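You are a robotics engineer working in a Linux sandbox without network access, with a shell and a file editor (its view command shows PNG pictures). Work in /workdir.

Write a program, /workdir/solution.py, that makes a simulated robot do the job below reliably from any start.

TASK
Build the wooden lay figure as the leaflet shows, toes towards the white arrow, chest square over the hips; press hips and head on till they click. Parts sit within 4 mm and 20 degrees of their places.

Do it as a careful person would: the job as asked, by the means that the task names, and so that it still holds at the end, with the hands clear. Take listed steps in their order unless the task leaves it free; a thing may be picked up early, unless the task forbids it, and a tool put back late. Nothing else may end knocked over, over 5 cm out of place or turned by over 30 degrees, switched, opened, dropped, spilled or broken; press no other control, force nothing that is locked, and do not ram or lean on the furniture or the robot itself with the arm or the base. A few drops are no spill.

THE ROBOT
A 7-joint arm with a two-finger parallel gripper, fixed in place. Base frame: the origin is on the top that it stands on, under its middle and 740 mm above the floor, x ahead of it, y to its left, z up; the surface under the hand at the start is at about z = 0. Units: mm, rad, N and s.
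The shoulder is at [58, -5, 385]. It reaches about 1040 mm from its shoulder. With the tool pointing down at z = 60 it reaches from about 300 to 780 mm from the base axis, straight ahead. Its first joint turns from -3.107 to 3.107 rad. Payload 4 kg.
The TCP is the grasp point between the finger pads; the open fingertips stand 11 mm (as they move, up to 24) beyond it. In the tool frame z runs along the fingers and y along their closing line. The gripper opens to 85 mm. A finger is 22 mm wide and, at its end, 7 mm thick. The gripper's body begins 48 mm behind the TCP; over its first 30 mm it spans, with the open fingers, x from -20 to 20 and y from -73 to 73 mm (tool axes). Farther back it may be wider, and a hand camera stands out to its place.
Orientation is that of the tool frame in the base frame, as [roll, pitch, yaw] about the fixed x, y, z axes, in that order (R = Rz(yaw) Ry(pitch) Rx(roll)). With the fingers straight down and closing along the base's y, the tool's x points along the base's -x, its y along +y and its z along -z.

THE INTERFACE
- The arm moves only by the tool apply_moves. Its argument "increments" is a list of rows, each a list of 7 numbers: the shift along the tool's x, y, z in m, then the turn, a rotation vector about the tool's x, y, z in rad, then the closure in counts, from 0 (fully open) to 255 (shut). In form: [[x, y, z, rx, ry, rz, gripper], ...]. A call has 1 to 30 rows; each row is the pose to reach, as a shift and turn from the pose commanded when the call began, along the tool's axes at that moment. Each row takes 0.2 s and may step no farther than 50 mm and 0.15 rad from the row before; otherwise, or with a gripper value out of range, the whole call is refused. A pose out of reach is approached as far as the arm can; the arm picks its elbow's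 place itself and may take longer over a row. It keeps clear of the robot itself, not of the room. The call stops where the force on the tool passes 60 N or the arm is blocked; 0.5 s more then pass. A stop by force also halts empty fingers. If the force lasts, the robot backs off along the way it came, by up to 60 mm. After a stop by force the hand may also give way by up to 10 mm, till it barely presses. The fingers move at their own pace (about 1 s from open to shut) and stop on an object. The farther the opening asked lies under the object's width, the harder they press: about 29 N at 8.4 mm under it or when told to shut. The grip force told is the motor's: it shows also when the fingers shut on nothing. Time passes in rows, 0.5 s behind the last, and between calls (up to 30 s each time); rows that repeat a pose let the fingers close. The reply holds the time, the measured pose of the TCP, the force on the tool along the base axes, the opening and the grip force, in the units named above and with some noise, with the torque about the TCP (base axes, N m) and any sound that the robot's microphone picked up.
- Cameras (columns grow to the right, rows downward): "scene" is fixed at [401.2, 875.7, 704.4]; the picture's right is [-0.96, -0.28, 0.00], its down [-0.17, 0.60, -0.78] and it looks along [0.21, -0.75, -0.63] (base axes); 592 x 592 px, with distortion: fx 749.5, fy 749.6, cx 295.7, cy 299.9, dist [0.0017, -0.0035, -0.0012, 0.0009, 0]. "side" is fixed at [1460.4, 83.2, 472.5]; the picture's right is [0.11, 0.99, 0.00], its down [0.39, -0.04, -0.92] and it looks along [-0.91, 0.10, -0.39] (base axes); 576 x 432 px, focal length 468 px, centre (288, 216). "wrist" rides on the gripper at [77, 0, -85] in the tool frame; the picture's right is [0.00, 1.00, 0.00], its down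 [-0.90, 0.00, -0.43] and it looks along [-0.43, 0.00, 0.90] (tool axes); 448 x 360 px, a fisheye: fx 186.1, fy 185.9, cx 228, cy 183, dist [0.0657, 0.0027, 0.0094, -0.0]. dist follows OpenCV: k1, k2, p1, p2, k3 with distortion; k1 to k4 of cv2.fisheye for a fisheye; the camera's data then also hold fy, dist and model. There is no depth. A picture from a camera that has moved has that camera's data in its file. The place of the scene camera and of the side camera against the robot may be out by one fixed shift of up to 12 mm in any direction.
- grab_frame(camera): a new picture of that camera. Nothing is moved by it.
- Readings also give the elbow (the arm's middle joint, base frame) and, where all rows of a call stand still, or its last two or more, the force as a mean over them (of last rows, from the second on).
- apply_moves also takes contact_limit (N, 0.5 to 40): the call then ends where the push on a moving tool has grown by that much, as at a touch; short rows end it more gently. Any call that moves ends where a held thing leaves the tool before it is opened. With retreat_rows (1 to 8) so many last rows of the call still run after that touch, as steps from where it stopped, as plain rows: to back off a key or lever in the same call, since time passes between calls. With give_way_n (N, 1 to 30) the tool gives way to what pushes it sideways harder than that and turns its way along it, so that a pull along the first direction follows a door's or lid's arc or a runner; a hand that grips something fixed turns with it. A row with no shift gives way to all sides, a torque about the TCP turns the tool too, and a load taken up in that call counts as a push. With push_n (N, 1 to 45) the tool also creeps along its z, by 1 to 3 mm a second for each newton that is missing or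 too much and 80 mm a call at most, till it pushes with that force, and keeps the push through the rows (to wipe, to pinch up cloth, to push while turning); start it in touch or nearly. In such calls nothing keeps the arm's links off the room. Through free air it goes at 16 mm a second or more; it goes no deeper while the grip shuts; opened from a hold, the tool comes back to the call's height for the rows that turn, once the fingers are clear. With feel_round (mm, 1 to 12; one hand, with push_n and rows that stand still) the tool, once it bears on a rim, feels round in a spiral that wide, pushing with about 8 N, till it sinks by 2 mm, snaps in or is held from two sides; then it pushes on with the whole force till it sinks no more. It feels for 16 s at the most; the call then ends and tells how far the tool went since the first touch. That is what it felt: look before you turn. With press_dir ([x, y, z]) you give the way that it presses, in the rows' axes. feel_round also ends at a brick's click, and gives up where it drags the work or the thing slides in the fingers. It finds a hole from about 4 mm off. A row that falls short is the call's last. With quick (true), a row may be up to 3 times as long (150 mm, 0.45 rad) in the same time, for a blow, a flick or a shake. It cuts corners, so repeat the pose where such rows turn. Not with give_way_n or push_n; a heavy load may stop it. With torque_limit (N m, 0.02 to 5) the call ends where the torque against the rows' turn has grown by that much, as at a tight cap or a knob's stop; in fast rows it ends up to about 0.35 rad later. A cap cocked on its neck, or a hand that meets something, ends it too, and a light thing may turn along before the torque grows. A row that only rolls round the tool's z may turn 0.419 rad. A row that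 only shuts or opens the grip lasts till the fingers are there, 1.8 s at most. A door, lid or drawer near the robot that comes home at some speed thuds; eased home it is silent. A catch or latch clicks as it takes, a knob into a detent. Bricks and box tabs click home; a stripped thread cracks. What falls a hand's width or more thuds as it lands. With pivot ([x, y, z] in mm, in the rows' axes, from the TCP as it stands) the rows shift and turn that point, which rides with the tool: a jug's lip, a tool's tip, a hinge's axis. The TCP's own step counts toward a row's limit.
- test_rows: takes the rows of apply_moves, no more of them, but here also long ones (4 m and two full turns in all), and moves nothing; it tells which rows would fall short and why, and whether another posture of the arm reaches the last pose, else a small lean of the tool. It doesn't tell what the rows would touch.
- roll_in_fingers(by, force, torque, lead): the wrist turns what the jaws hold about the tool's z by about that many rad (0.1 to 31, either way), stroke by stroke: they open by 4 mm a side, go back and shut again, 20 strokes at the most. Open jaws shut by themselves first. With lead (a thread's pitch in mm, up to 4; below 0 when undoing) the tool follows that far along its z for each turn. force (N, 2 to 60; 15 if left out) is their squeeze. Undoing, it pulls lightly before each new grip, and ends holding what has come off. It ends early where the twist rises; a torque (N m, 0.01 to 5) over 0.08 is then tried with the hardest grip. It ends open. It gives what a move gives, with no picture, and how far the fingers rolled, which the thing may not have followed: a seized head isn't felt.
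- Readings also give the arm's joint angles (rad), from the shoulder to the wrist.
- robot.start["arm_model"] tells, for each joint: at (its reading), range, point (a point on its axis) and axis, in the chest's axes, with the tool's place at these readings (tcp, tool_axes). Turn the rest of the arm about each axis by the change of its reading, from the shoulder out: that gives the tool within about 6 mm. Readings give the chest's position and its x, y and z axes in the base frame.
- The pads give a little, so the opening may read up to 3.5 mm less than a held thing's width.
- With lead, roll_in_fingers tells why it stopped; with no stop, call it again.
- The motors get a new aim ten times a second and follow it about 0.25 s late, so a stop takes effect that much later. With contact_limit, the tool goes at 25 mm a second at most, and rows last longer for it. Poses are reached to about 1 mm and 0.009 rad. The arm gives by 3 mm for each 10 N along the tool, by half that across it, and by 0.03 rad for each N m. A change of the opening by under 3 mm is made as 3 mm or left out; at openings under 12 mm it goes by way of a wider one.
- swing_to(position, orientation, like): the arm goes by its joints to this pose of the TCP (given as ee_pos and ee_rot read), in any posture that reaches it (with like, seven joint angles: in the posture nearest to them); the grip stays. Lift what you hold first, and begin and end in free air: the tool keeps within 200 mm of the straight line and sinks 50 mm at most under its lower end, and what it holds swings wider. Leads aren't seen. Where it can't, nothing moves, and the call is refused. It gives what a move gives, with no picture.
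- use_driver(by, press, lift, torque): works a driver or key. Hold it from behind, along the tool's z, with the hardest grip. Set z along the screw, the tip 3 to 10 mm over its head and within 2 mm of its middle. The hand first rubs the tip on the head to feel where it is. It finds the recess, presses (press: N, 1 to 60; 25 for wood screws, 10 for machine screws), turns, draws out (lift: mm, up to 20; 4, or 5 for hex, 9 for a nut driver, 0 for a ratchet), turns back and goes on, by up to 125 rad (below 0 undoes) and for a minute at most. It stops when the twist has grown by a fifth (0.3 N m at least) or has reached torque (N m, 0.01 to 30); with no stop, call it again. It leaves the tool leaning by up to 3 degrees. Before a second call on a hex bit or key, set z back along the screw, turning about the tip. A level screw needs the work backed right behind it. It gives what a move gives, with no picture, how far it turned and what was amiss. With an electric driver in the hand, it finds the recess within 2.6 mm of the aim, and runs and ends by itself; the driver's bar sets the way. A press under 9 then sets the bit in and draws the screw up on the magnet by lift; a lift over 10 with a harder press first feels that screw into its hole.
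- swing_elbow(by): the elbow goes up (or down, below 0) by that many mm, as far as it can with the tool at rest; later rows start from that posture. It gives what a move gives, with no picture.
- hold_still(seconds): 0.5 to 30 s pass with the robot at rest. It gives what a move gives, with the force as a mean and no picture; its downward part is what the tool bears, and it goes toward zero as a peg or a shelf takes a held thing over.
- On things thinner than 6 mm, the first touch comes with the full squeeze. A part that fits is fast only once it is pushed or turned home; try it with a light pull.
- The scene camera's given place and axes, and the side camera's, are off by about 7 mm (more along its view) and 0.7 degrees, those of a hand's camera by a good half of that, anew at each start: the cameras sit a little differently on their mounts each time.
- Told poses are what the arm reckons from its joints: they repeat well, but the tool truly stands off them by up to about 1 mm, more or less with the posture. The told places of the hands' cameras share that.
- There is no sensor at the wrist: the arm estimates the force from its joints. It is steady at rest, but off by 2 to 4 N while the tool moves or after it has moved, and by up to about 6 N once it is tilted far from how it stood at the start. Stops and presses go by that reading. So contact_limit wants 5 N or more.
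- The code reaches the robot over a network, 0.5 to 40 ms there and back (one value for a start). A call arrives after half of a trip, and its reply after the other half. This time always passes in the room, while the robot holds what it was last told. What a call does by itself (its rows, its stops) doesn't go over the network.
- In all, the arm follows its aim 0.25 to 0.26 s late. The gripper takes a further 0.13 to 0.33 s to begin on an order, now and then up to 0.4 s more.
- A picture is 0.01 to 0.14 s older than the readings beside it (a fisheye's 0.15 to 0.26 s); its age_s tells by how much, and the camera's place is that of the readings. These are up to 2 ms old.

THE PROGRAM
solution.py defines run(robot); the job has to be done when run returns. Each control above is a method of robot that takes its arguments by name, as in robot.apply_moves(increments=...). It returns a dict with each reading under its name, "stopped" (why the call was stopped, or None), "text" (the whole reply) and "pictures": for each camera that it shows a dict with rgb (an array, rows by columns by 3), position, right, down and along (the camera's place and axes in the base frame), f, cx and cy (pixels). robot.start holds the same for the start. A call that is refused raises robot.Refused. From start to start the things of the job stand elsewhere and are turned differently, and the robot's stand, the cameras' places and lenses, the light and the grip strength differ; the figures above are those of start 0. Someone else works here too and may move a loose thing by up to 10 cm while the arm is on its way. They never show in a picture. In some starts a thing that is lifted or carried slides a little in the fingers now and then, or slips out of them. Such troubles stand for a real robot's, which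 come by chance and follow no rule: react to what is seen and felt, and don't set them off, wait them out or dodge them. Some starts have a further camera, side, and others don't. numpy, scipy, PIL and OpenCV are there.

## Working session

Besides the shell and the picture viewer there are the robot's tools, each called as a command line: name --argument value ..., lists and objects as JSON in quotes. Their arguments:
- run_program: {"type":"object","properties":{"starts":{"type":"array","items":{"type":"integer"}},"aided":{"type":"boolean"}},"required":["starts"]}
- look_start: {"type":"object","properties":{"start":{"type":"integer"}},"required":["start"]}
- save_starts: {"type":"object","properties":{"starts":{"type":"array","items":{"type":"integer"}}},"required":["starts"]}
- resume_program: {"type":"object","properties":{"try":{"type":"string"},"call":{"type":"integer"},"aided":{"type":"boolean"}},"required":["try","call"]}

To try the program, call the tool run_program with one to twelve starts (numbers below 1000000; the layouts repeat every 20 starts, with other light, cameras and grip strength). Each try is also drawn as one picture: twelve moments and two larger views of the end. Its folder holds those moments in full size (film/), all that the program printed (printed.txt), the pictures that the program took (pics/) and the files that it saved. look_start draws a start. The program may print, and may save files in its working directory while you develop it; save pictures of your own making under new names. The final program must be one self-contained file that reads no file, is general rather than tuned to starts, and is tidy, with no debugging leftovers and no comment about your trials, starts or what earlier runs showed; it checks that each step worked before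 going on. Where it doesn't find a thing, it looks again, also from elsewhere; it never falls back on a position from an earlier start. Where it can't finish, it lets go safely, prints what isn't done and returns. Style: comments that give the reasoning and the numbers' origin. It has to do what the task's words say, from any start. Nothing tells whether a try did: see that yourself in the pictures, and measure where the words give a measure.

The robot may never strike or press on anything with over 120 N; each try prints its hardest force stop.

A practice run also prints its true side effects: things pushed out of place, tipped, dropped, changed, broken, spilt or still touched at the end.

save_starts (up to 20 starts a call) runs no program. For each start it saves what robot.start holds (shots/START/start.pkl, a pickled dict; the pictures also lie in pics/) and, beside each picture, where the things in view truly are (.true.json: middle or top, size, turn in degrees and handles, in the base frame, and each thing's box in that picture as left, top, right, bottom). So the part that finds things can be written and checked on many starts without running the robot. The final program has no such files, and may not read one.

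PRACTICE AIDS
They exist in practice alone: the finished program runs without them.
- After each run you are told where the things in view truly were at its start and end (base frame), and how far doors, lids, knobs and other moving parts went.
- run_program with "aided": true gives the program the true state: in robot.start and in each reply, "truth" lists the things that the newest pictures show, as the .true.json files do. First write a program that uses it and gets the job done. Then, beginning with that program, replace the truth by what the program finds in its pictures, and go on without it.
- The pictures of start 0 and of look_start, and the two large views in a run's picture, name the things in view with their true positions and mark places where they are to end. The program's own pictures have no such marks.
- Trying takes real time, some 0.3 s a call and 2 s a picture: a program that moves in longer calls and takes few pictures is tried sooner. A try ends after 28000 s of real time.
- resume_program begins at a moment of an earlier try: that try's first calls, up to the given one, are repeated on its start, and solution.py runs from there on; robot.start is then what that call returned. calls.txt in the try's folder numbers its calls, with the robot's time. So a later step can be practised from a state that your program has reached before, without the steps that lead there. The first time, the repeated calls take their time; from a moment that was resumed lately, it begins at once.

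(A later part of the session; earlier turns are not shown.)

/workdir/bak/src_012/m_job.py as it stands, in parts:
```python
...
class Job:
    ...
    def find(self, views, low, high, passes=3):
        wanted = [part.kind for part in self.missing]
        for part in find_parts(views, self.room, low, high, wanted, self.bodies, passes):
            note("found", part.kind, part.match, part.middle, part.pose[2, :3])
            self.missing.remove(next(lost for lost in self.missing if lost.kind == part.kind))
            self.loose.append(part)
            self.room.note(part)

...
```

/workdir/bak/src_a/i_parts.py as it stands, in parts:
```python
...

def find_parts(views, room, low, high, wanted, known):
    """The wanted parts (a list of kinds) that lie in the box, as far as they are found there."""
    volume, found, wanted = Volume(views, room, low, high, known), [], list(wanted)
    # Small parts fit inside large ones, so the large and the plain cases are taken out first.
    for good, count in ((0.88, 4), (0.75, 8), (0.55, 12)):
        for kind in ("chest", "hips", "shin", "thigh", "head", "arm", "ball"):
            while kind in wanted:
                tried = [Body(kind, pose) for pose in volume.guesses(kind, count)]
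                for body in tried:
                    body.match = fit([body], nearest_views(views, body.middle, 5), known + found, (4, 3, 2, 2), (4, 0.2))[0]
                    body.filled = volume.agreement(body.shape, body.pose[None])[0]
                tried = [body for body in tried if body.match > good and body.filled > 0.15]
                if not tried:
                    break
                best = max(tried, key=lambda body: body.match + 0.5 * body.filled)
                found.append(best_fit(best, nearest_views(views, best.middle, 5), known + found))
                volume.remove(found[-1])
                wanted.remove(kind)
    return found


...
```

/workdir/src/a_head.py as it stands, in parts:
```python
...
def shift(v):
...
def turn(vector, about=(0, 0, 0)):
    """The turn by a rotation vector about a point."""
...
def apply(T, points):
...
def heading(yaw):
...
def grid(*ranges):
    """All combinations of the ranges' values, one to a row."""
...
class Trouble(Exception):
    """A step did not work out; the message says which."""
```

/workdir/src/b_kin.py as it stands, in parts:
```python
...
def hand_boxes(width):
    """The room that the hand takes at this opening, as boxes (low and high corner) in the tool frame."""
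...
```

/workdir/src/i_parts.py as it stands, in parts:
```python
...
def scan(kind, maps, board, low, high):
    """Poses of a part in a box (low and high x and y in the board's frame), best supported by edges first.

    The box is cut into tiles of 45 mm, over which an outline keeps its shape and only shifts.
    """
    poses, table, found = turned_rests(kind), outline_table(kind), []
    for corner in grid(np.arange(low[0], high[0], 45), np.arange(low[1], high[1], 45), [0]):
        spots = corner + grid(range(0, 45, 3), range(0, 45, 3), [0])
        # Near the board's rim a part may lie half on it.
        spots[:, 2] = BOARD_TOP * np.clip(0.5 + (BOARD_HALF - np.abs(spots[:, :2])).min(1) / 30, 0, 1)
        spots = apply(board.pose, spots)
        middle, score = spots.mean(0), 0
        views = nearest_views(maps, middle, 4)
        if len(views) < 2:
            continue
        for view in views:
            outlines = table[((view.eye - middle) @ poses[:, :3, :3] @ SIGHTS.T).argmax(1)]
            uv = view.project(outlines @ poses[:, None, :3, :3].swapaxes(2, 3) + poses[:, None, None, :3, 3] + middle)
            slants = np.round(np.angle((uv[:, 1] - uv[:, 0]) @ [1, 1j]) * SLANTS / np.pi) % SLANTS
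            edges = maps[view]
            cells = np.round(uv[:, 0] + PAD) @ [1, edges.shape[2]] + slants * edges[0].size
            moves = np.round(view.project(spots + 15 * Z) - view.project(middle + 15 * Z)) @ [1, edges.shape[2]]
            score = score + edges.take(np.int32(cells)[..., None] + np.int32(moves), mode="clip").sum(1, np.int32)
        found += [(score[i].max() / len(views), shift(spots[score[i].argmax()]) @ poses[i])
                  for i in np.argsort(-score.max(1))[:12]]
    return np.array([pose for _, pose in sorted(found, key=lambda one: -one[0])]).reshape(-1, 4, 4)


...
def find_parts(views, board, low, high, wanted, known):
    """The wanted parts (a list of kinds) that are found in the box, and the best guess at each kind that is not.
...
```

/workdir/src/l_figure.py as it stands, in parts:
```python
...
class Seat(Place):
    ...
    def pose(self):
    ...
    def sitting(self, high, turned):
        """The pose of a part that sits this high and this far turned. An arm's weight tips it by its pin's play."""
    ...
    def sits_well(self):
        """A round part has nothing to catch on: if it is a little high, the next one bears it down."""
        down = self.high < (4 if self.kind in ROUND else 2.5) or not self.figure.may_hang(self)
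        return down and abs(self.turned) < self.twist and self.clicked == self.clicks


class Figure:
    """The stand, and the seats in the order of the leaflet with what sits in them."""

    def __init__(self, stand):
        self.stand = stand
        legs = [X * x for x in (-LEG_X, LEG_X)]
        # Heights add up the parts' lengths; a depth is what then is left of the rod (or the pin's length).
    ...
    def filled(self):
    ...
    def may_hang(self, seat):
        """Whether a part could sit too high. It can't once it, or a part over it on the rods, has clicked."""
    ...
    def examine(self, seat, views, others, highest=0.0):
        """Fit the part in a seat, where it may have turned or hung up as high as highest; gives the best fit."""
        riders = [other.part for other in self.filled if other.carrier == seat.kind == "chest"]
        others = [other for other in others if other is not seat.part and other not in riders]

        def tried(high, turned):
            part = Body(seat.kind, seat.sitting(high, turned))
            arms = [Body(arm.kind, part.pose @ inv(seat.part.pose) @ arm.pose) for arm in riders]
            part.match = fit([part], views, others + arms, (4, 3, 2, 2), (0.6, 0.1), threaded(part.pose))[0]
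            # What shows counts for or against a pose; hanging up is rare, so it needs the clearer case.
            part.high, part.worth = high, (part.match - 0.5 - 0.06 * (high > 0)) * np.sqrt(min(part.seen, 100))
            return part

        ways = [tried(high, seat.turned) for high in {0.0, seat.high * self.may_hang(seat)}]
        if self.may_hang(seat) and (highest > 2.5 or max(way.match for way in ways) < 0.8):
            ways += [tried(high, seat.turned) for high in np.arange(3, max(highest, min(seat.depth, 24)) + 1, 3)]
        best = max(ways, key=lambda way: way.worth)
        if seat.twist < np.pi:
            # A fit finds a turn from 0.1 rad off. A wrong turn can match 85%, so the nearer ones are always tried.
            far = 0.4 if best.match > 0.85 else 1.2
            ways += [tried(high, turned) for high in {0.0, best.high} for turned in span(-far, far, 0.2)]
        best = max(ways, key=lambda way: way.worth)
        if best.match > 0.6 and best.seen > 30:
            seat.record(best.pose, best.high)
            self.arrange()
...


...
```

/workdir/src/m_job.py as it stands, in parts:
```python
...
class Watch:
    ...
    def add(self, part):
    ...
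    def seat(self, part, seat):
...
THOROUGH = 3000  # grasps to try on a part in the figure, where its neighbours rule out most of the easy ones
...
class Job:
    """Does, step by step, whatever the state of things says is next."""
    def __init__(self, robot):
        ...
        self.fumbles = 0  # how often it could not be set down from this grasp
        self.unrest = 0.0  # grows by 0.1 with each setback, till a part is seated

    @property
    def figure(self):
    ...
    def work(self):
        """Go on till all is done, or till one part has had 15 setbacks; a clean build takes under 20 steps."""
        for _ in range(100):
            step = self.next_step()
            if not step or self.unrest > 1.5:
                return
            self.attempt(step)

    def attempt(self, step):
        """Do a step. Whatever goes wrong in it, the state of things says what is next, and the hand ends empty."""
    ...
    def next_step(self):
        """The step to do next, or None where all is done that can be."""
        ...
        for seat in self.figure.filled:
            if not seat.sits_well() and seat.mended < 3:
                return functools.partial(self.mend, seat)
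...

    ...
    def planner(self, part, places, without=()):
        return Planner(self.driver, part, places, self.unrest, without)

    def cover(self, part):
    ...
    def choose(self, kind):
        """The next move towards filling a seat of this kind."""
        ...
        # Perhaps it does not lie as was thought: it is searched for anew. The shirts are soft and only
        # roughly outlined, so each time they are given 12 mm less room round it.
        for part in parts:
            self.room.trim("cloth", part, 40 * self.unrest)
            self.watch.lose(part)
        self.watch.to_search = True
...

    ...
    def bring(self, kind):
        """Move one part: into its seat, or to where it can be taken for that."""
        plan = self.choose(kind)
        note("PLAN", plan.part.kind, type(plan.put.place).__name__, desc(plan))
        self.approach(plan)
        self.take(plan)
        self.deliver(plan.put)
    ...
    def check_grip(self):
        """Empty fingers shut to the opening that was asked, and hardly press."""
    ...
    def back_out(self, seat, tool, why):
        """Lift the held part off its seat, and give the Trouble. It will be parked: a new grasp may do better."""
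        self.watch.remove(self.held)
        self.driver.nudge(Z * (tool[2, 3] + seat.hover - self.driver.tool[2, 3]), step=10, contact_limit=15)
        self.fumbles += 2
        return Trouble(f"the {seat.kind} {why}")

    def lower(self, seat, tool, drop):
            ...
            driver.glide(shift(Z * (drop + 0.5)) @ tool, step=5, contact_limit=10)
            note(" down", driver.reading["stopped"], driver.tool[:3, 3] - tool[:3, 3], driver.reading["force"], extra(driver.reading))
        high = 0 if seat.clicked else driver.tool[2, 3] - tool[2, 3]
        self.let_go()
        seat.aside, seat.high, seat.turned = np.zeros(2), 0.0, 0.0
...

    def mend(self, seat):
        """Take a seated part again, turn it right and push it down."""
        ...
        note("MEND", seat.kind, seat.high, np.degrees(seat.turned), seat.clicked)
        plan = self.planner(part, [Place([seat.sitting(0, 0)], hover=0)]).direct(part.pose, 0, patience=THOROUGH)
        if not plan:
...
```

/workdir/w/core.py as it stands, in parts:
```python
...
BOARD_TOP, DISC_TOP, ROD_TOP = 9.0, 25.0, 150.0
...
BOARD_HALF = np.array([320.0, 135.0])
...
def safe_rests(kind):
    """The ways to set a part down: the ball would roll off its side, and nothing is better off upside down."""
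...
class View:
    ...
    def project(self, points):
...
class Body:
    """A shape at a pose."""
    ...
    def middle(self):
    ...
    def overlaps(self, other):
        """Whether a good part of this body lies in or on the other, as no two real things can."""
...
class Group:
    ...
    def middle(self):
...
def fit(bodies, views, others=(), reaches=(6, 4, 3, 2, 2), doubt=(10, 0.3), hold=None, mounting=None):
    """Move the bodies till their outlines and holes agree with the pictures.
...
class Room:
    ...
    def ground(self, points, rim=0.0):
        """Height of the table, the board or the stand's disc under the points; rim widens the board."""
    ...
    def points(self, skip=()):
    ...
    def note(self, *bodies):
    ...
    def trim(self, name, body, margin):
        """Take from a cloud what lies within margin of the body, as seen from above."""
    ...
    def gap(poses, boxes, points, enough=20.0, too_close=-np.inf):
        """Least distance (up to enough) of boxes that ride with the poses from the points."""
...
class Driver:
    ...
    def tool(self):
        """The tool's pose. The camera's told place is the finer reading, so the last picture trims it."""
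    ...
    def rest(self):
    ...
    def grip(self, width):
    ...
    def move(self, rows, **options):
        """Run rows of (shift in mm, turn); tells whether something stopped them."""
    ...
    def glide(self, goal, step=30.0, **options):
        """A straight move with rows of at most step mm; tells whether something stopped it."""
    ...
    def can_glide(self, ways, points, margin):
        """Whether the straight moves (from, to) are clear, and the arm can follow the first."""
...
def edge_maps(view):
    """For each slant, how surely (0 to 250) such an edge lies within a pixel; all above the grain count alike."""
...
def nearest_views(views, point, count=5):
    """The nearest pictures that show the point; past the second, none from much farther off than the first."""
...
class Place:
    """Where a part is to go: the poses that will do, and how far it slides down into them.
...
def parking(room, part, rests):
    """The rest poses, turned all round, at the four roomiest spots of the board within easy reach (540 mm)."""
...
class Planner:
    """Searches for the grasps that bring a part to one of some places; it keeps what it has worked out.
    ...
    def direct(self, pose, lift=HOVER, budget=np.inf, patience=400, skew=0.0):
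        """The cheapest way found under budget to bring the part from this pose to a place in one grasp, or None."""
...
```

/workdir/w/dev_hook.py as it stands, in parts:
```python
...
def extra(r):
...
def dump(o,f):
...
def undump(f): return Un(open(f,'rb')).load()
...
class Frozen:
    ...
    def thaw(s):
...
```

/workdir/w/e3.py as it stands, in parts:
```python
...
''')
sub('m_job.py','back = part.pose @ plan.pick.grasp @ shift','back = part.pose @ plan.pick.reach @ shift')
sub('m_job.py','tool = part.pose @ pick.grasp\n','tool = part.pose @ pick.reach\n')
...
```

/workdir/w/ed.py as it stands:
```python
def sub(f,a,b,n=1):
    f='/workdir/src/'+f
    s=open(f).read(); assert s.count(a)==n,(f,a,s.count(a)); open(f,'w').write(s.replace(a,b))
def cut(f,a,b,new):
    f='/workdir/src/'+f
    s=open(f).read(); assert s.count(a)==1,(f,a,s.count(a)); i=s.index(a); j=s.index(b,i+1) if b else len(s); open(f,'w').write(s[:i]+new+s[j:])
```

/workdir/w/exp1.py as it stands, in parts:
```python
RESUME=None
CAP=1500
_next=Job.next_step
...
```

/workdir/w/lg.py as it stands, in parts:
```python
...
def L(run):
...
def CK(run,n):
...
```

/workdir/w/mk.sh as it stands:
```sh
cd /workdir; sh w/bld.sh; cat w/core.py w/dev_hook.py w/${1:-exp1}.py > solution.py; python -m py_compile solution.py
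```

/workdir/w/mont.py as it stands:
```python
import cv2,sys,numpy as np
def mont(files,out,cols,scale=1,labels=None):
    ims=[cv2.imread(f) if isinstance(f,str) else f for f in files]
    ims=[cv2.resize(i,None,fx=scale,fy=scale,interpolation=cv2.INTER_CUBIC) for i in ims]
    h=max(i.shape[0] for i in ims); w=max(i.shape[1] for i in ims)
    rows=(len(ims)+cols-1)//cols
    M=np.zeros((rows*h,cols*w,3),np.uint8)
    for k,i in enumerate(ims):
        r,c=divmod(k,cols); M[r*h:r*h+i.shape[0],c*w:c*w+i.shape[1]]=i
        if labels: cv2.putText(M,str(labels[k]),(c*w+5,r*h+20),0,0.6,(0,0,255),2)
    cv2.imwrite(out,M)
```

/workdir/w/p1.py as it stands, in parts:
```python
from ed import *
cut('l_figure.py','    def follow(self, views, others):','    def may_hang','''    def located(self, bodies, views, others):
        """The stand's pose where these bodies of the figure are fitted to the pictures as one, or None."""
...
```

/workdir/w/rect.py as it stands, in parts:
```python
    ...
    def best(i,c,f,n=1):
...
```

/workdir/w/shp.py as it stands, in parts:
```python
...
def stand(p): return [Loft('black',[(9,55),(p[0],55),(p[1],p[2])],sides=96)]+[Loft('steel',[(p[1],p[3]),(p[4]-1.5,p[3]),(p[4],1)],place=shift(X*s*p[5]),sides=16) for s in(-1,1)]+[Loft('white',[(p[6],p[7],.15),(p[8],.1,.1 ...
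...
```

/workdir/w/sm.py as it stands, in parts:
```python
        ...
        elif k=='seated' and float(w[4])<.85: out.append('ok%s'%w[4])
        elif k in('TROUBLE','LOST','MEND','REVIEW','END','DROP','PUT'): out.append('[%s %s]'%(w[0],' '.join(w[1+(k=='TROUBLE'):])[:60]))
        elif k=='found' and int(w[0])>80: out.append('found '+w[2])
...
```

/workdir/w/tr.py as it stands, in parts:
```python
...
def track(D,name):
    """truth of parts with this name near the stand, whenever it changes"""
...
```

```bash
cd /workdir/w; export OMP_NUM_THREADS=1 OPENBLAS_NUM_THREADS=1; python - <<'EOF'
from ed import *
# 1. patience
sub('m_job.py','''        self.unrest = 0.0  # grows by 0.1 with each setback, till a part is seated
''','''        self.steps = 0  # how many have been done since a part was last seated
        self.unrest = 0.0  # grows by 0.1 with each setback in those steps
''')
sub('m_job.py','''        """Go on till all is done, or till one part has had 15 setbacks; a clean build takes under 20 steps."""
        for _ in range(100):
            step = self.next_step()
            if not step or self.unrest > 1.5:
                return
            self.attempt(step)
''','''        """Go on till all is done, or till one part has taken 40 steps; it needs one or two, and five after a slip."""
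        for _ in range(150):
            step = self.next_step()
            if not step or self.steps > 40:
                return
            self.steps += 1
            self.attempt(step)
''')
sub('m_job.py','''        return Planner(self.driver, part, places, self.unrest, without)
''','''        return Planner(self.driver, part, places, min(self.unrest, 0.8), without)
''')
sub('m_job.py','''        # roughly outlined, so each time they are given 12 mm less room round it.
        for part in parts:
            self.room.trim("cloth", part, 40 * self.unrest)
''','''        # roughly outlined, so each time they are given 12 mm less room round it.
        for part in parts:
            self.room.trim("cloth", part, min(40 * self.unrest, 60))
''')
sub('m_job.py','''        self.unrest = 0.0

    def let_go''','''        self.steps, self.unrest = 0, 0.0

    def let_go''')
# 2. slips on the way down
sub('m_job.py','''extra(driver.reading))
        high = 0''','''extra(driver.reading))
            self.check_grip()
        high = 0''')
# 3. review after a miss
sub('m_job.py','''        """Lift the held part off its seat, and give the Trouble. It will be parked: a new grasp may do better."""
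''','''        """Lift the held part off its seat, and give the Trouble.

        The part will be parked, as a new grasp may do better, and the figure is checked for what is in the way.
        """
''')
sub('m_job.py','''        self.fumbles += 2
        return Trouble''','''        self.fumbles += 2
        self.watch.to_review = True
        return Trouble''')
# 4. mend by taking down
sub('m_job.py','seat.mended < 3:','seat.mended < 6:')
sub('m_job.py','''        """Move one part: into its seat, or to where it can be taken for that."""
        plan = self.choose(kind)
        note(''','''        """Move one part: into its seat, or to where it can be taken for that."""
        self.carry_out(self.choose(kind))

    def carry_out(self, plan):
        note(''')
cut('m_job.py','''    def mend(self, seat):''','''        plan = self.planner(part, [Place([seat.sitting(0, 0)]''','''    # ---- Mending ----

    def mend(self, seat):
        """Set a seated part right: where it sits if that will do, else by taking the figure down to it."""
        seat.mended += 1
        note("MEND", seat.kind, seat.high, np.degrees(seat.turned), seat.clicked)
        # A foot that is turned by over 45 degrees may have the other leg in its way back.
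        if self.figure.may_hang(seat) and (seat.mended > 2 or abs(seat.turned) > np.pi / 4):
            top = seat if seat.kind == "arm" else self.figure.filled[-1]
            spots = parking(self.room, top.part, safe_rests(top.kind))
            if len(spots):
                plan = self.planner(top.part, [Place(spots)]).direct(top.part.pose, top.hover, patience=THOROUGH)
                if plan:
                    self.carry_out(plan)
                    return
        self.set_right(seat)

    def set_right(self, seat):
        """Take a seated part again, turn it right and push it down."""
        driver, part = self.driver, seat.part
''')
sub('l_figure.py','''            # What shows counts for or against a pose; hanging up is rare, so it needs the clearer case.
            part.high, part.worth = high, (part.match - 0.5 - 0.06 * (high > 0)) * np.sqrt(min(part.seen, 100))
''','''            # What shows counts for or against a pose; hanging up or spinning round is rare, so needs the clearer case.
            rare = 0.06 * (high > 0) + 0.1 * (abs(turned - seat.turned) > np.pi / 2)
            part.high, part.worth = high, (part.match - 0.5 - rare) * np.sqrt(min(part.seen, 100))
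''')
sub('l_figure.py','''            far = 0.4 if best.match > 0.85 else 1.2
''','''            far = 0.4 if best.match > 0.85 else 1.2
            if seat.kind == "shin" and self.may_hang(seat):
                far = np.pi  # one that has slipped down its rod may point anywhere
''')
EOF
grep -n "scan(\|find_parts(" ../src/*.py *.py | cut -c1-170; grep -n "def find_stand" -B2 -A22 ../src/h_find.py
```

```text
../src/i_parts.py:47:def scan(kind, maps, board, low, high):
../src/i_parts.py:142:def find_parts(views, board, low, high, wanted, known):
../src/i_parts.py:148:    poses = {kind: scan(kind, maps, board, low, high) for kind in set(wanted)}
../src/m_job.py:110:        found, guesses = find_parts(views, self.room.board, low, high, wanted, self.bodies)
core.py:1247:def scan(kind, maps, board, low, high):
core.py:1342:def find_parts(views, board, low, high, wanted, known):
core.py:1348:    poses = {kind: scan(kind, maps, board, low, high) for kind in set(wanted)}
core.py:2133:        found, guesses = find_parts(views, self.room.board, low, high, wanted, self.bodies)
core_old.py:1239:def scan(kind, maps, board, low, high):
core_old.py:1334:def find_parts(views, board, low, high, wanted, known):
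core_old.py:1340:    poses = {kind: scan(kind, maps, board, low, high) for kind in set(wanted)}
core_old.py:2121:        found, guesses = find_parts(views, self.room.board, low, high, wanted, self.bodies)
det.py:12:    found=find_parts(V[3:],room,(-440,-225),(440,230),[k for k,n in PARTS.items() for _ in range(n)],known)
e1.py:79:def scan(kind, maps, board, low, high):
e1.py:138:cut('i_parts.py','def find_parts(',None,'''def best_guess(kind, poses, count, views, others):
e1.py:152:def find_parts(views, board, low, high, wanted, known, least):
e1.py:155:    poses = {kind: scan(kind, maps, board, low, high) for kind in set(wanted)}
e3.py:207:cut('i_parts.py','def find_parts(','def yellow_map','''def find_parts(views, board, low, high, wanted, known):
e3.py:213:    poses = {kind: scan(kind, maps, board, low, high) for kind in set(wanted)}
e3.py:230:        found, guesses = find_parts(views, self.room.board, low, high, [part.kind for part in self.missing], self.bodies)
t6.py:6:pr=cProfile.Profile(); pr.enable(); scan('arm',V,maps,job.room,(-440,-225),(440,230)); pr.disable(); pstats.Stats(pr).sort_stats('tottime').print_stats(6)
t7.py:11:def scan(kind,views,maps,room,low,high,NV=4):
t7.py:38:            sc,ps=scan(kind,V,maps,job.room,(-440,-225),(440,230),NV)
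t8.py:4:    found,_=find_parts(B['V'],job.room.board,(-440,-225),(440,230),[k for k,n in PARTS.items() for _ in range(n)],job.watch.bodies)
t9.py:3:poses=scan('arm',maps,job.room.board,(-440,-225),(440,230)); n=0; ims=[]
44-
45-
46:def find_stand(views, board):
47-    """The stand: a dark disc on the board, with a white arrow 40 mm from its middle."""
48-    xs, ys = (np.arange(-half, half, 2.0) for half in BOARD_HALF)
49-    points = apply(board.pose, grid(xs, ys, [DISC_TOP])).reshape(len(xs), len(ys), 3)
50-    maps = np.array([on_picture(view, log_colour(view, 0.5)[..., 2], points) for view in views])
51-    maps -= np.nanmedian(maps, (1, 2), keepdims=True)
52-    light = np.nansum(maps, 0) / np.maximum(np.isfinite(maps).sum(0), 1)
53-    radius = 2 * np.linalg.norm(grid(*[np.arange(-35, 36)] * 2), axis=1).reshape(71, 71)
54-    disc, ring = radius < 52, (radius > 60) & (radius < 70)
55-    darker = cv2.filter2D(np.clip(light, -0.7, 0.2), -1, ring / ring.sum() - disc / disc.sum())
56-    white = ndimage.gaussian_filter(light, 2) - ndimage.median_filter(light, 21)
57-    yaws = np.arange(0, 2 * np.pi, 0.05)
58-    scores = np.array([darker + 0.5 * np.roll(white, np.round(20 * heading(yaw + np.pi / 2)[:2]).astype(int), (0, 1))
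59-                       for yaw in yaws])[:, 27:-27, 27:-27]
60-    k, i, j = np.unravel_index(scores.argmax(), scores.shape)
61-    stand = Body("stand", board.pose @ shift([xs[i + 27], ys[j + 27], 0]) @ turn(Z * yaws[k]))
62-    fit([stand], views, reaches=(8, 6, 4, 3), hold=standing)
63-    return stand
64-
65-
66-def orient_board(views, board):
67-    """Turn the board's frame so that the wooden holder stands where its shape has it."""
68-    def match(pose):
```

```bash
cd /workdir/w; export OMP_NUM_THREADS=1 OPENBLAS_NUM_THREADS=1; python - <<'EOF'
from ed import *
sub('m_job.py','seat.mended < 6:','seat.mended < 4:')
cut('m_job.py','''    def mend(self, seat):''','''    def set_right''','''    def mend(self, seat):
        """Set a seated part right: where it sits if that will do, else by taking the figure down to it."""
        note("MEND", seat.kind, seat.high, np.degrees(seat.turned), seat.clicked, seat.stuck())
        top = seat if seat.kind == "arm" else self.figure.filled[-1]
        spots = parking(self.room, top.part, safe_rests(top.kind)) if seat.stuck() else []
        plan = len(spots) and self.planner(top.part, [Place(spots)]).direct(top.part.pose, top.hover, patience=THOROUGH)
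        seat.mended += top is seat or not plan
        if plan:
            self.carry_out(plan)
        else:
            self.set_right(seat)

''')
sub('l_figure.py','''self.clicked == self.clicks

''','''self.clicked == self.clicks

    def stuck(self):
        """Whether the part has to come off: two pushes have not brought it down, or a foot may meet the other leg
        on its way back."""
        spun = self.kind == "shin" and abs(self.turned) > np.pi / 4
        return self.figure.may_hang(self) and (spun or self.mended > 1 and self.high > 2.5)

''')
sub('i_parts.py','def scan(kind, maps, board, low, high):','def scan(kind, maps, room, low, high):')
sub('i_parts.py','''        spots = corner + grid(range(0, 45, 3), range(0, 45, 3), [0])
        # Near the board's rim a part may lie half on it.
        spots[:, 2] = BOARD_TOP * np.clip(0.5 + (BOARD_HALF - np.abs(spots[:, :2])).min(1) / 30, 0, 1)
        spots = apply(board.pose, spots)
''','''        spots = apply(room.board.pose, corner + grid(range(0, 45, 3), range(0, 45, 3), [0]))
        # Near a rim a part may lie half on the board, or on the stand's disc.
        spots[:, 2] = room.ground(spots[:, None] + grid([-12, -4, 4, 12], [-12, -4, 4, 12], [0])).mean(1)
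''')
sub('i_parts.py','def find_parts(views, board, low','def find_parts(views, room, low')
sub('i_parts.py','scan(kind, maps, board, low, high) for','scan(kind, maps, room, low, high) for')
sub('m_job.py','find_parts(views, self.room.board, low','find_parts(views, self.room, low')
EOF
cat > exp6.py <<'EOF'

# fault injection: first shin spun round on its rod; every other part dropped once near the figure or on the way
import random
RND=None; DONE=set()
def rnd(s):
    global RND
    if RND is None: RND=random.Random(int(abs(s.figure.stand.pose[0,3])*1000))
    return RND
def slip(s):
    d=s.driver; w=d.closure
    d.grip(s.grip_width+10); d.closure=w; d.move(np.zeros((1,6))); d.rest()
    s.check_grip()
_lower=Job.lower
def lower(s,seat,tool,drop):
    if seat.kind=='shin' and 'spin' not in DONE and len(s.figure.filled)==SPIN_AT:
        DONE.add('spin'); d=s.driver
        for a in (2.1,-2.1,1.6,-1.6,1.2,-1.2):
            T=shift(Z*(d.tool[2,3]-tool[2,3]))@tool
            way=[turn(Z*a*k/8,seat.pose[:3,3])@T for k in range(1,9)]
            other=np.sign(-seat.local[0,3])*np.pi/2
            if np.sign(a)==np.sign(other): continue
            if d.track(d.joints,way) is not None and d.room.gap(way,hand_boxes(d.width),d.room.points())>2:
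                for W in way: d.glide(W)
                note('INJECT spin',a); slip(s)
        note('INJECT no spin')
    _lower(s,seat,tool,drop)
Job.lower=lower
_aim=Job.take_aim
def take_aim(s,seat,index):
    key=(seat.kind,len(s.figure.filled))
    if key not in DONE and seat.kind in DROP and not (seat.kind=='shin' and len(s.figure.filled)==SPIN_AT):
        DONE.add(key); r=rnd(s); d=s.driver
        for _ in range(20):
            off=s.figure.stand.pose[:3,:3]@(heading(r.uniform(0,6.28))*r.uniform(25,50))
            T=shift(off)@d.tool; pts=d.room.points()
            if d.can_glide([(d.tool,T)],pts,4): break
        else: return _aim(s,seat,index)
        d.glide(T)
        low=apply(d.tool@s.in_hand,s.held.shape.hull)[:,2].min()
        for h in (low-30,low-60,low-100,0):
            if h>0 and d.can_glide([(d.tool,shift(-Z*h)@T)],pts,4): d.glide(shift(-Z*h)@T); break
        note('INJECT drop',seat.kind,off,low-h); slip(s)
    return _aim(s,seat,index)
Job.take_aim=take_aim
SPIN_AT=0
DROP=('shin','thigh','hips','ball','chest','arm','head')
EOF
sed 's/CAP=1500/CAP=3500/' exp1.py >> exp6.py; sh mk.sh exp6; cd ..; python -c "import solution"; grep -n "INJECT\|'MEND'" w/sm.py; sed -i "s/'TROUBLE','LOST','MEND'/'INJECT','TROUBLE','LOST','MEND'/" w/sm.py
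```

```text
16:        elif k in('TROUBLE','LOST','MEND','REVIEW','END','DROP','PUT'): out.append('[%s %s]'%(w[0],' '.join(w[1+(k=='TROUBLE'):])[:60]))
```

run_program --starts '[164,176]' --aided true

```text
start 164: the program ran to its end; ended at 4195 s after 2426 calls; force stops 0; side effects: none; picture: runs/042_start164/film.png
truly, at the start (base frame, mm): figure shin middle [684.0, -166.0, 40.0], turned -167.0 degrees; figure thigh middle [818.0, 51.0, 37.0], turned 33.0 degrees; figure shin middle [211.0, 214.0, 9.0], turned 10.0 degrees; figure thigh middle [402.0, 129.0, 37.0], turned -87.0 degrees; figure waist ball middle [859.0, -57.0, 17.0], turned 33.0 degrees; figure chest middle [620.0, 234.0, 34.0], turned -165.0 degrees; figure arm middle [505.0, 363.0, 20.0], turned -92.0 degrees; figure arm middle [475.0, 371.0, 13.0], turned 104.0 degrees; figure hips middle [733.0, -12.0, 19.0], turned -130.0 degrees; figure head middle [318.0, 356.0, 12.0], turned 150.0 degrees; figure stand middle [562.0, 96.0, 80.0], turned 135.0 degrees; lay figure board middle [576.0, 110.0, 55.0], turned 135.0 degrees; lay figure leaflet middle [397.0, -144.0, 133.0], turned 143.0 degrees
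truly, at the end (base frame, mm): figure shin middle [560.0, 111.0, 56.0], turned 129.0 degrees; figure thigh middle [818.0, 51.0, 37.0], turned 33.0 degrees; figure shin middle [536.0, 149.0, 25.0], turned -111.0 degrees; figure thigh middle [402.0, 129.0, 37.0], turned -87.0 degrees; figure waist ball middle [859.0, -57.0, 17.0], turned 33.0 degrees; figure chest middle [620.0, 234.0, 34.0], turned -165.0 degrees; figure arm middle [505.0, 363.0, 20.0], turned -92.0 degrees; figure arm middle [475.0, 371.0, 13.0], turned 104.0 degrees; figure hips middle [733.0, -12.0, 19.0], turned -130.0 degrees; figure head middle [318.0, 356.0, 12.0], turned 150.0 degrees; lay figure leaflet middle [397.0, -144.0, 133.0], turned 143.0 degrees
Setback: the shin slipped out of the fingers.
Setback: the shin slipped out of the fingers.
Setback: the shin slipped out of the fingers.
Setback: the shin is nowhere to be seen.
Setback: the shin is nowhere to be seen.
Setback: there is no way to take the shin.
Setback: the shin is nowhere to be seen.
Setback: the shin is nowhere to be seen.
Setback: the shin is nowhere to be seen.
Setback: the shin is nowhere to be seen.
Setback: the shin is nowhere to be seen.
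Setback: the shin is nowhere to be seen.
Setback: the shin is nowhere to be seen.
Setback: the shin is nowhere to be seen.
Setback: the shin is nowhere to be seen.
Setback: the shin is nowhere to be seen.
Setback: the shin is nowhere to be seen.
Setback: the shin is nowhere to be seen.
Setback: there is no way to take the shin.
Setback: the shin is nowhere to be seen.
Setback: there is no way to take the shin.
Setback: the shin is nowhere to be seen.
Setback: there is no way to take the shin.
Setback: the shin is nowhere to be seen.
Setback: the robot refused a swing (it found no way there; nothing moved).
Not done: shin not put on; thigh not put on; thigh not put on; hips not put on; ball not put on; chest not put on; arm not put on; arm not put on; head not put on.
4335 3534

start 176: the program ran to its end; ended at 5701 s after 3257 calls; force stops 0; side effects: figure chest on the floor; picture: runs/042_start176/film.png
truly, at the start (base frame, mm): figure shin middle [583.0, 147.0, 40.0], turned -36.0 degrees; figure thigh middle [602.0, 57.0, 37.0], turned 163.0 degrees; figure shin middle [528.0, 515.0, 40.0], turned -155.0 degrees; figure thigh middle [586.0, 492.0, 37.0], turned -65.0 degrees; figure waist ball middle [530.0, 147.0, 17.0], turned -103.0 degrees; figure chest middle [585.0, 338.0, 34.0], turned -174.0 degrees; figure arm middle [308.0, 666.0, 6.0], turned -6.0 degrees; figure arm middle [401.0, 680.0, 15.0], turned 16.0 degrees; figure hips middle [620.0, 229.0, 14.0], turned -107.0 degrees; figure head middle [475.0, 633.0, 21.0], turned 147.0 degrees; figure stand middle [465.0, 370.0, 80.0], turned 90.0 degrees; lay figure board middle [485.0, 370.0, 55.0], turned 90.0 degrees; lay figure leaflet middle [181.0, 363.0, 133.0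], turned 100.0 degrees
truly, at the end (base frame, mm): figure shin middle [475.0, 357.0, 56.0], turned 91.0 degrees; figure thigh middle [465.0, 383.0, 115.0], turned -17.0 degrees; figure shin middle [475.0, 383.0, 56.0], turned 89.0 degrees; figure thigh middle [465.0, 357.0, 115.0], turned 115.0 degrees; figure waist ball middle [465.0, 370.0, 179.0], turned 19.0 degrees; figure chest middle [1199.0, 367.0, -724.0], turned -125.0 degrees; figure arm middle [308.0, 666.0, 6.0], turned -6.0 degrees; figure arm middle [401.0, 680.0, 15.0], turned 16.0 degrees; figure hips middle [465.0, 370.0, 194.0], turned -90.0 degrees; figure head middle [474.0, 634.0, 22.0], turned 141.0 degrees; lay figure leaflet middle [181.0, 363.0, 133.0], turned 100.0 degrees
Setback: the shin slipped out of the fingers.
Setback: the shin slipped out of the fingers.
Setback: the thigh slipped out of the fingers.
Setback: the thigh slipped out of the fingers.
Setback: the hips slipped out of the fingers.
Setback: the ball slipped out of the fingers.
Setback: the chest slipped out of the fingers.
Setback: the chest is nowhere to be seen.
Setback: the chest is nowhere to be seen.
Setback: the chest does not lie as was thought.
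Setback: the chest is nowhere to be seen.
Setback: the chest is nowhere to be seen.
Setback: the chest is nowhere to be seen.
Setback: the chest is nowhere to be seen.
Setback: the chest is nowhere to be seen.
Setback: the chest is nowhere to be seen.
Setback: the chest is nowhere to be seen.
Setback: the chest is nowhere to be seen.
Setback: the chest is nowhere to be seen.
Setback: the chest is nowhere to be seen.
Setback: the chest is nowhere to be seen.
Setback: the chest is nowhere to be seen.
Setback: the chest is nowhere to be seen.
Setback: the chest is nowhere to be seen.
Setback: the chest is nowhere to be seen.
Setback: the chest does not lie as was thought.
Setback: the chest is nowhere to be seen.
Not done: chest not put on; arm not put on; arm not put on; head not put on.
5775 5026
```

```bash
cd /workdir; python w/sm.py 042 | cut -c1-3500; grep -n "INJECT\|MEND\|exam\|found\|LOST" runs/042_start164/notes.txt | head -60 | cut -c1-170
```

```text
042_start164 | 61 shin>B L33,31 [82 LOST shin] [82 the shin slipped out of the fingers] found shin | 97 shin>B L32,31 | 129 shin L58,30 [180 INJECT spin 2.1] [183 LOST shin] [183 the shin slipped out of the fingers] [202 REVIEW 4] [202 MEND shin 0.0 110.3 False True] | 202 shin>B L29,29 | 233 shin L22,22 | 286 shin L22,22 [313 INJECT drop shin [-19.74 17.99 -0. ] 189.6] [316 LOST shin] [316 the shin slipped out of the fingers] [336 REVIEW 4] [460 MEND shin 0.0 -18.1 False False] | 460  L29,29 [490 the shin is nowhere to be seen] [595 the shin is nowhere to be seen] found shin [627 LOST shin] [627 there is no way to take the shin] [745 the shin is nowhere to be seen] [851 the shin is nowhere to be seen] [954 the shin is nowhere to be seen] [1062 the shin is nowhere to be seen] [1168 the shin is nowhere to be seen]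 [1271 the shin is nowhere to be seen] [1374 the shin is nowhere to be seen] [1477 the shin is nowhere to be seen] [1583 the shin is nowhere to be seen] [1690 the shin is nowhere to be seen] [1793 the shin is nowhere to be seen] [1896 the shin is nowhere to be seen] found shin [1928 LOST shin] [1928 there is no way to take the shin] [2046 the shin is nowhere to be seen] found shin [2078 LOST shin] [2078 there is no way to take the shin] [2195 the shin is nowhere to be seen] found shin [2300 LOST shin] [2300 there is no way to take the shin] [2418 the shin is nowhere to be seen] [2426 the robot refused a swing (it found no way there; nothing mo] 
042_start176 | 63 shin L29,30 [109 INJECT spin 2.1] [112 LOST shin] [112 the shin slipped out of the fingers] [133 REVIEW 4] [133 MEND shin 0.0 129.69 False True] | 133 shin>B L29,29 | 164 shin L29,29 | 218 shin L22,22 [244 INJECT drop shin [-15.41 -20.76 -0. ] 192.17] [247 LOST shin] [247 the shin slipped out of the fingers] [266 REVIEW 4] found shin | 283 shin>B L36,52 | 315 shin L22,22 | 363 thigh L6,7 [392 INJECT drop thigh [-28.37 6.8 0. ] 190.23] [395 LOST thigh] [395 the thigh slipped out of the fingers] [414 REVIEW 4] found thigh | 428 thigh L15,14 | 481 thigh L7,7 [508 INJECT drop thigh [17.61 38.61 0. ] 60.0] [511 LOST thigh] [511 the thigh slipped out of the fingers] found thigh | 526 thigh>B L1,2 | 557 thigh L47,37 | 608 hips L40,52 [639 INJECT drop hips [-20.08 16.8 0. ] 188.98] [642 LOST hips] [642 the hips slipped out of the fingers] [663 REVIEW 4] found hips | 716 hips>B L29,31 | 747 hips L46,52 click@8.7 | 808 ball L2,0 [835 INJECT drop ball [ 2.51 26.08 0. ] 284.63] [838 LOST ball] [838 the ball slipped out of the fingers] [860 REVIEW 6] found ball | 912 ball L1,0 ok0.78 | 960 chest L0,0 [985 INJECT drop chest [38.91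 4.51 0. ] 286.67] [988 LOST chest] [988 the chest slipped out of the fingers] [1010 REVIEW 6] [1137 the chest is nowhere to be seen] [1247 the chest is nowhere to be seen] found chest | 1343 chest L19,14 [1358 LOST chest] [1358 the chest does not lie as was thought] [1484 the chest is nowhere to be seen] [1594 the chest is nowhere to be seen] [1701 the chest is nowhere to be seen] [1811 the chest is nowhere to be seen] [1917 the chest is nowhere to be seen] [2032 the chest is nowhere to be seen] [2139 the chest is nowhere to be seen] [2246 the chest is nowhere to be seen] [2356 the chest is nowhere to be seen] [2463 the chest is nowhere to be seen] [2573 the chest is nowhere to be seen] [2683 the chest is nowhere to be seen] [2798 the chest is nowhere to be seen] [2905 the chest is nowhere to be seen] [3020 the chest is nowhere to be seen] found chest | 3116 chest>B L35,17 [3132 LOST chest] [3132 the chest does not lie as was thought] [3255 the chest is nowhere to be seen] 
4:61 found chest 0.96 [617.86 234.02  34.49] [-0.01  0.01  1.  ]
5:61 found hips 1.0 [731.11 -11.47  20.02] [-0.04 -0.99 -0.14]
6:61 found shin 0.95 [210.35 212.84   9.92] [ 1.   -0.06  0.05]
7:61 found shin 0.91 [ 683.23 -165.04   40.18] [-0. -0.  1.]
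8:61 found thigh 1.0 [400.59 128.12  38.07] [-0.01 -0.    1.  ]
9:61 found thigh 0.93 [816.04  51.44  37.43] [-0.01  0.02  1.  ]
10:61 found head 0.99 [316.15 353.87  13.47] [0.   0.98 0.2 ]
11:61 found arm 0.97 [502.86 361.89  20.37] [-0.55  0.83  0.04]
12:61 found ball 0.96 [857.25 -56.53  17.45] [-0.06 -0.01  1.  ]
13:61 found arm 0.88 [472.09 370.83  13.89] [0.27 0.96 0.02]
18:82 LOST shin
20:97 found shin 0.88 [205.77 210.7   10.78] [1.   0.03 0.04]
38:180 INJECT spin 2.1
39:183 LOST shin
44:202   exam shin 4 75 0.26 279.0 [0. 0.] 0.0 0.0
45:202   exam shin 4 42 0.97 278.0 [ 0.5  -0.05] 0.0 110.3
46:202 MEND shin 0.0 110.3 False True
49:217   exam shin 3 34 0.99 198.0 [ 0.48 -0.14] 0.0 108.69
67:286   exam shin 3 34 0.99 174.0 [ 0.04 -0.06] 0.0 1.04
74:313 INJECT drop shin [-19.74  17.99  -0.  ] 189.6
75:316 LOST shin
79:336   exam shin 4 42 0.9 276.0 [0.03 0.5 ] 0.0 -17.27
81:336   exam shin 4 34 0.92 277.0 [0.03 0.5 ] 0.0 -18.1
82:336   exam shin 4 75 0.27 221.0 [0. 0.] 0.0 0.0
83:460 MEND shin 0.0 -18.1 False False
86:474   exam shin 3 34 0.96 184.0 [0.12 0.34] 0.0 -17.97
90:490   exam shin 3 34 0.96 182.0 [0.48 0.13] 0.0 -6.71
94:627 found shin 0.71 [492.7  371.88  12.22] [-0.99  0.08  0.14]
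95:627 LOST shin
109:1928 found shin 0.73 [491.83 366.14   4.96] [-0.46  0.87  0.17]
110:1928 LOST shin
113:2078 found shin 0.71 [492.04 366.76   4.09] [-0.49  0.86  0.14]
114:2078 LOST shin
117:2300 found shin 0.7 [ 818.27 -250.8    -3.68] [0.3  0.95 0.03]
118:2300 LOST shin
121:2426 TROUBLE the robot refused a swing (it found no way there; nothing moved) 
```

View /workdir/runs/042_start164/film.png

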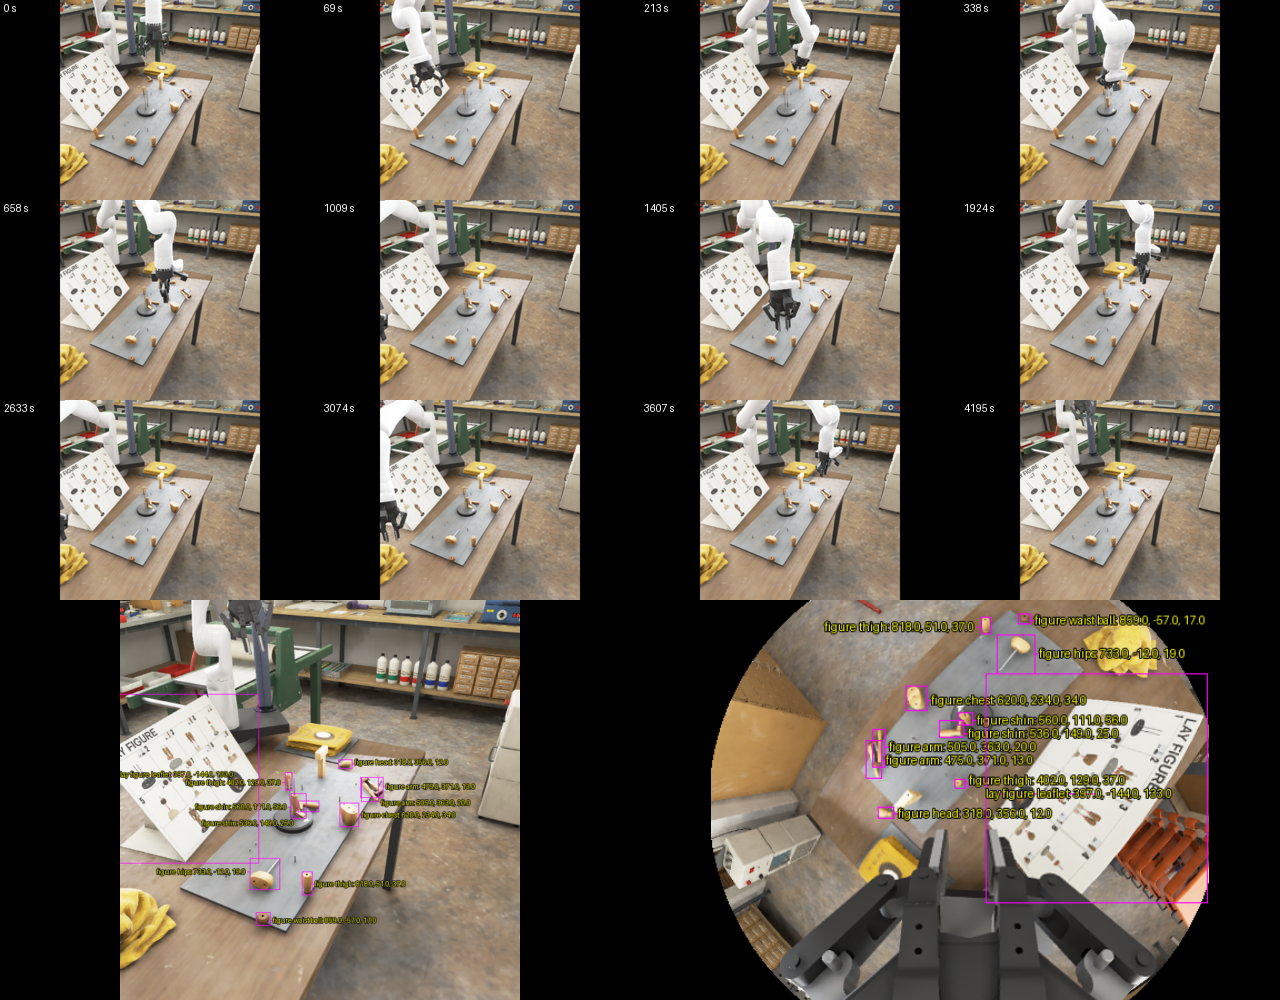

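```bash
cd /workdir/w; export OMP_NUM_THREADS=1 OPENBLAS_NUM_THREADS=1; cat lg.py; cat > r164.py <<'EOF'
from lg import *
D=L('042_start164'); V=D['views']
V=[f for f in V if 336<f.d['n']<360]; V=[f.thaw() for f in V]
print([v.n for v in V])
ims=[]
for v in V[:4]:
    c=v.project(np.array([[536,149,25.]]))[0].astype(int)
    im=np.pad(v.rgb,((60,60),(60,60),(0,0)))[c[1]:c[1]+120,c[0]:c[0]+120]
    ims.append(cv2.resize(im,None,fx=3,fy=3,interpolation=cv2.INTER_CUBIC))
cv2.imwrite('a.png',np.hstack(ims)[...,::-1])
import pickle
dump(dict(V=V),'bench/lean164.pkl')
EOF
python r164.py
```

```text
import sys
exec(open('/workdir/w/core.py').read()); exec(open('/workdir/w/dev_hook.py').read())
from mont import mont
def draw(b,w,others=(),size=130,s=3,at=None):
    bs=b if isinstance(b,list) else [b]
    c=w.project(bs[0].middle if at is None else at); o=np.round(c)-size//2
    im=cv2.warpAffine(w.rgb[...,::-1].copy(),np.float32([[s,0,-o[0]*s],[0,s,-o[1]*s]]),(int(size*s),int(size*s)),flags=cv2.INTER_CUBIC)
    for b in bs:
      for u in (w.project(b.outline(w,others)[0])-o)*s: cv2.circle(im,tuple(np.round(u*8).astype(int)),5,(255,0,0),-1,cv2.LINE_AA,3)
    return im
class Lazy(dict):
    def __getitem__(s,n):
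        v=dict.__getitem__(s,n)
        if isinstance(v,Frozen): v=v.thaw(); s[n]=v
        return v
def L(run):
    D=undump(f'/workdir/runs/{run}/log.pkl'); D['V']=Lazy({(v.d['n'] if isinstance(v,Frozen) else v.n):v for v in D['views']}); D['R']={x[0]:x[3] for x in D['log']}; return D
def CK(run,n):
    import glob,re
    c=max(c for c in (int(re.findall(r'ck(\d+)',f)[0]) for f in glob.glob(f'/workdir/runs/{run}/ck*.pkl')) if c<=n)
    return undump(f'/workdir/runs/{run}/ck{c}.pkl')
def show(log,a,b):
    for n,name,k,r in log:
        if a<=n<=b and name!='grab_frame':
            inc=k.get('increments'); kk={x:y for x,y in k.items() if x not in('increments','like','orientation')}
            print(n,name[:5],(len(inc),(np.array(inc[-1][:6])*1000).round(1)) if inc else '',kk,r.get('clock'),r.get('ee_pos'),r.get('ee_rot'),r.get('force'),r.get('gripper_width'),extra(r)[:300])
def fix(j):
    f=j.figure; f.chest=next(s for s in f.seats if s.kind=='chest')
    for m in j.driver.mountings.values():
        if not hasattr(m,'place'): m.place,m.count=MOUNT,0
    return j
[341, 344, 349, 355, 358]
```

View /workdir/w/a.png

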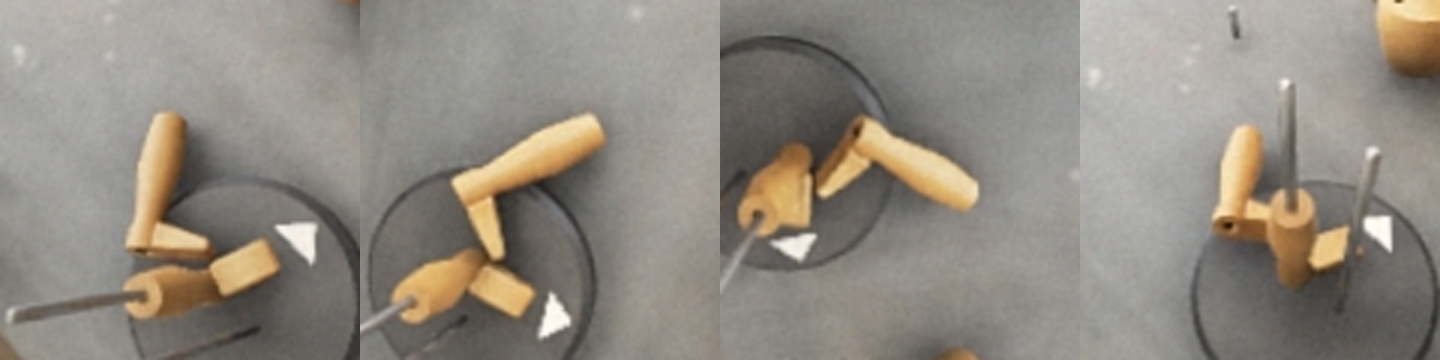

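```bash
cd /workdir/w; export OMP_NUM_THREADS=1 OPENBLAS_NUM_THREADS=1; cat > r164b.py <<'EOF'
from lg import *
job=CK('042_start164',470); w=job.watch; room=job.room
V=undump('bench/lean164.pkl')['V'][:4]
for v in V: v.mounting=job.driver.mountings['wrist']
print([ (p.kind) for p in w.missing])
spot=np.array([555,105,0.]); local=apply(inv(room.board.pose),spot)[:2]
t=time.time(); maps={v:edge_maps(v) for v in V}
P=scan('shin',maps,room,local-150,local+150); print(time.time()-t,len(P))
true=np.array([536,149,25.])
for i,p in enumerate(P[:400]):
    b=Body('shin',p)
    if np.linalg.norm((b.middle-true)[:2])<14:
        ov=[o.kind for o in w.bodies if b.overlaps(o)]
        m0=b.middle.copy()
        m=fit([b],nearest_views(V,b.middle),w.bodies,(4,3,2,2),(4,0.2))[0]
        b2=Body('shin',p); m2=fit([b2],nearest_views(V,b2.middle),w.bodies,(8,6,4,3,2,2),(6,0.3))[0]
        print(i,m0,p[:3,2],ov,round(m,2),b.middle,b.pose[:3,2],round(m2,2),b2.middle,b2.pose[:3,2],[o.kind for o in w.bodies if b2.overlaps(o)])
EOF
python r164b.py
```

```text
['shin']
1.7166659832000732 588
1 [533.68 147.37  20.8 ] [0.08 1.   0.03] ['stand'] 0.87 [535.56 147.75  26.79] [ 0.06  0.93 -0.37] 0.96 [535.54 147.73  26.9 ] [ 0.06  0.93 -0.37] []
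2 [535.79 149.5   19.8 ] [0.08 1.   0.03] ['stand'] 0.95 [535.54 147.74  26.88] [ 0.06  0.93 -0.37] 0.95 [535.54 147.73  26.88] [ 0.06  0.93 -0.37] []
3 [533.69 143.13  22.8 ] [0.22 0.98 0.03] ['stand'] 0.71 [535.17 146.43  22.99] [ 0.08  0.99 -0.12] 0.96 [535.53 147.71  26.88] [ 0.06  0.93 -0.37] []
6 [533.67 151.61  19.8 ] [0.22 0.98 0.03] ['stand'] 0.95 [535.53 147.73  26.84] [ 0.06  0.93 -0.37] 0.96 [535.53 147.74  26.86] [ 0.06  0.93 -0.37] []
7 [537.92 147.38  21.8 ] [-0.05  1.    0.03] ['stand'] 0.89 [535.55 147.73  26.89] [ 0.06  0.93 -0.37] 0.95 [535.54 147.72  26.89] [ 0.06  0.93 -0.37] []
11 [535.8  145.26  22.8 ] [-0.05  1.    0.03] ['stand'] 0.96 [535.57 147.78  26.93] [ 0.06  0.93 -0.37] 0.96 [535.54 147.74  26.91] [ 0.06  0.93 -0.37] []
30 [531.56 145.25  21.8 ] [0.35 0.94 0.03] ['stand'] 0.63 [533.38 146.38  22.56] [ 0.15  0.97 -0.19] 0.91 [535.56 147.76  26.76] [ 0.06  0.93 -0.37] []
39 [540.04 149.51  20.8 ] [-0.19  0.98  0.03] ['stand'] 0.59 [537.74 147.09  23.08] [-0.03  1.   -0.06] 0.95 [535.54 147.72  26.88] [ 0.06  0.93 -0.37] []
40 [535.79 149.5   19.8 ] [-0.08 -1.    0.03] [] 0.4 [536.15 147.51  24.24] [-0.03 -0.96  0.28] 0.38 [535.16 148.    26.88] [-0.05 -0.92  0.38] []
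43 [533.68 147.37  20.8 ] [-0.08 -1.    0.03] [] 0.42 [535.28 146.92  22.66] [-0.08 -0.97  0.21] 0.41 [535.   147.51  26.18] [-0.05 -0.93  0.38] []
52 [535.76 162.23  17.8 ] [-0.22 -0.98  0.03] [] 0.52 [536.95 166.89  20.29] [-0.06 -0.95  0.31] 0.51 [536.73 166.97  19.13] [-0.06 -0.94  0.34] []
56 [535.8  145.26  22.8 ] [-0.22 -0.98  0.03] [] 0.34 [537.19 144.73  24.45] [-0.24 -0.97  0.09] 0.41 [534.91 147.45  26.  ] [-0.05 -0.92  0.38] []
58 [533.67 151.61  19.8 ] [0.35 0.94 0.03] ['stand'] 0.73 [535.36 147.25  25.75] [ 0.06  0.94 -0.34] 0.96 [535.53 147.73  26.86] [ 0.06  0.93 -0.37] []
```

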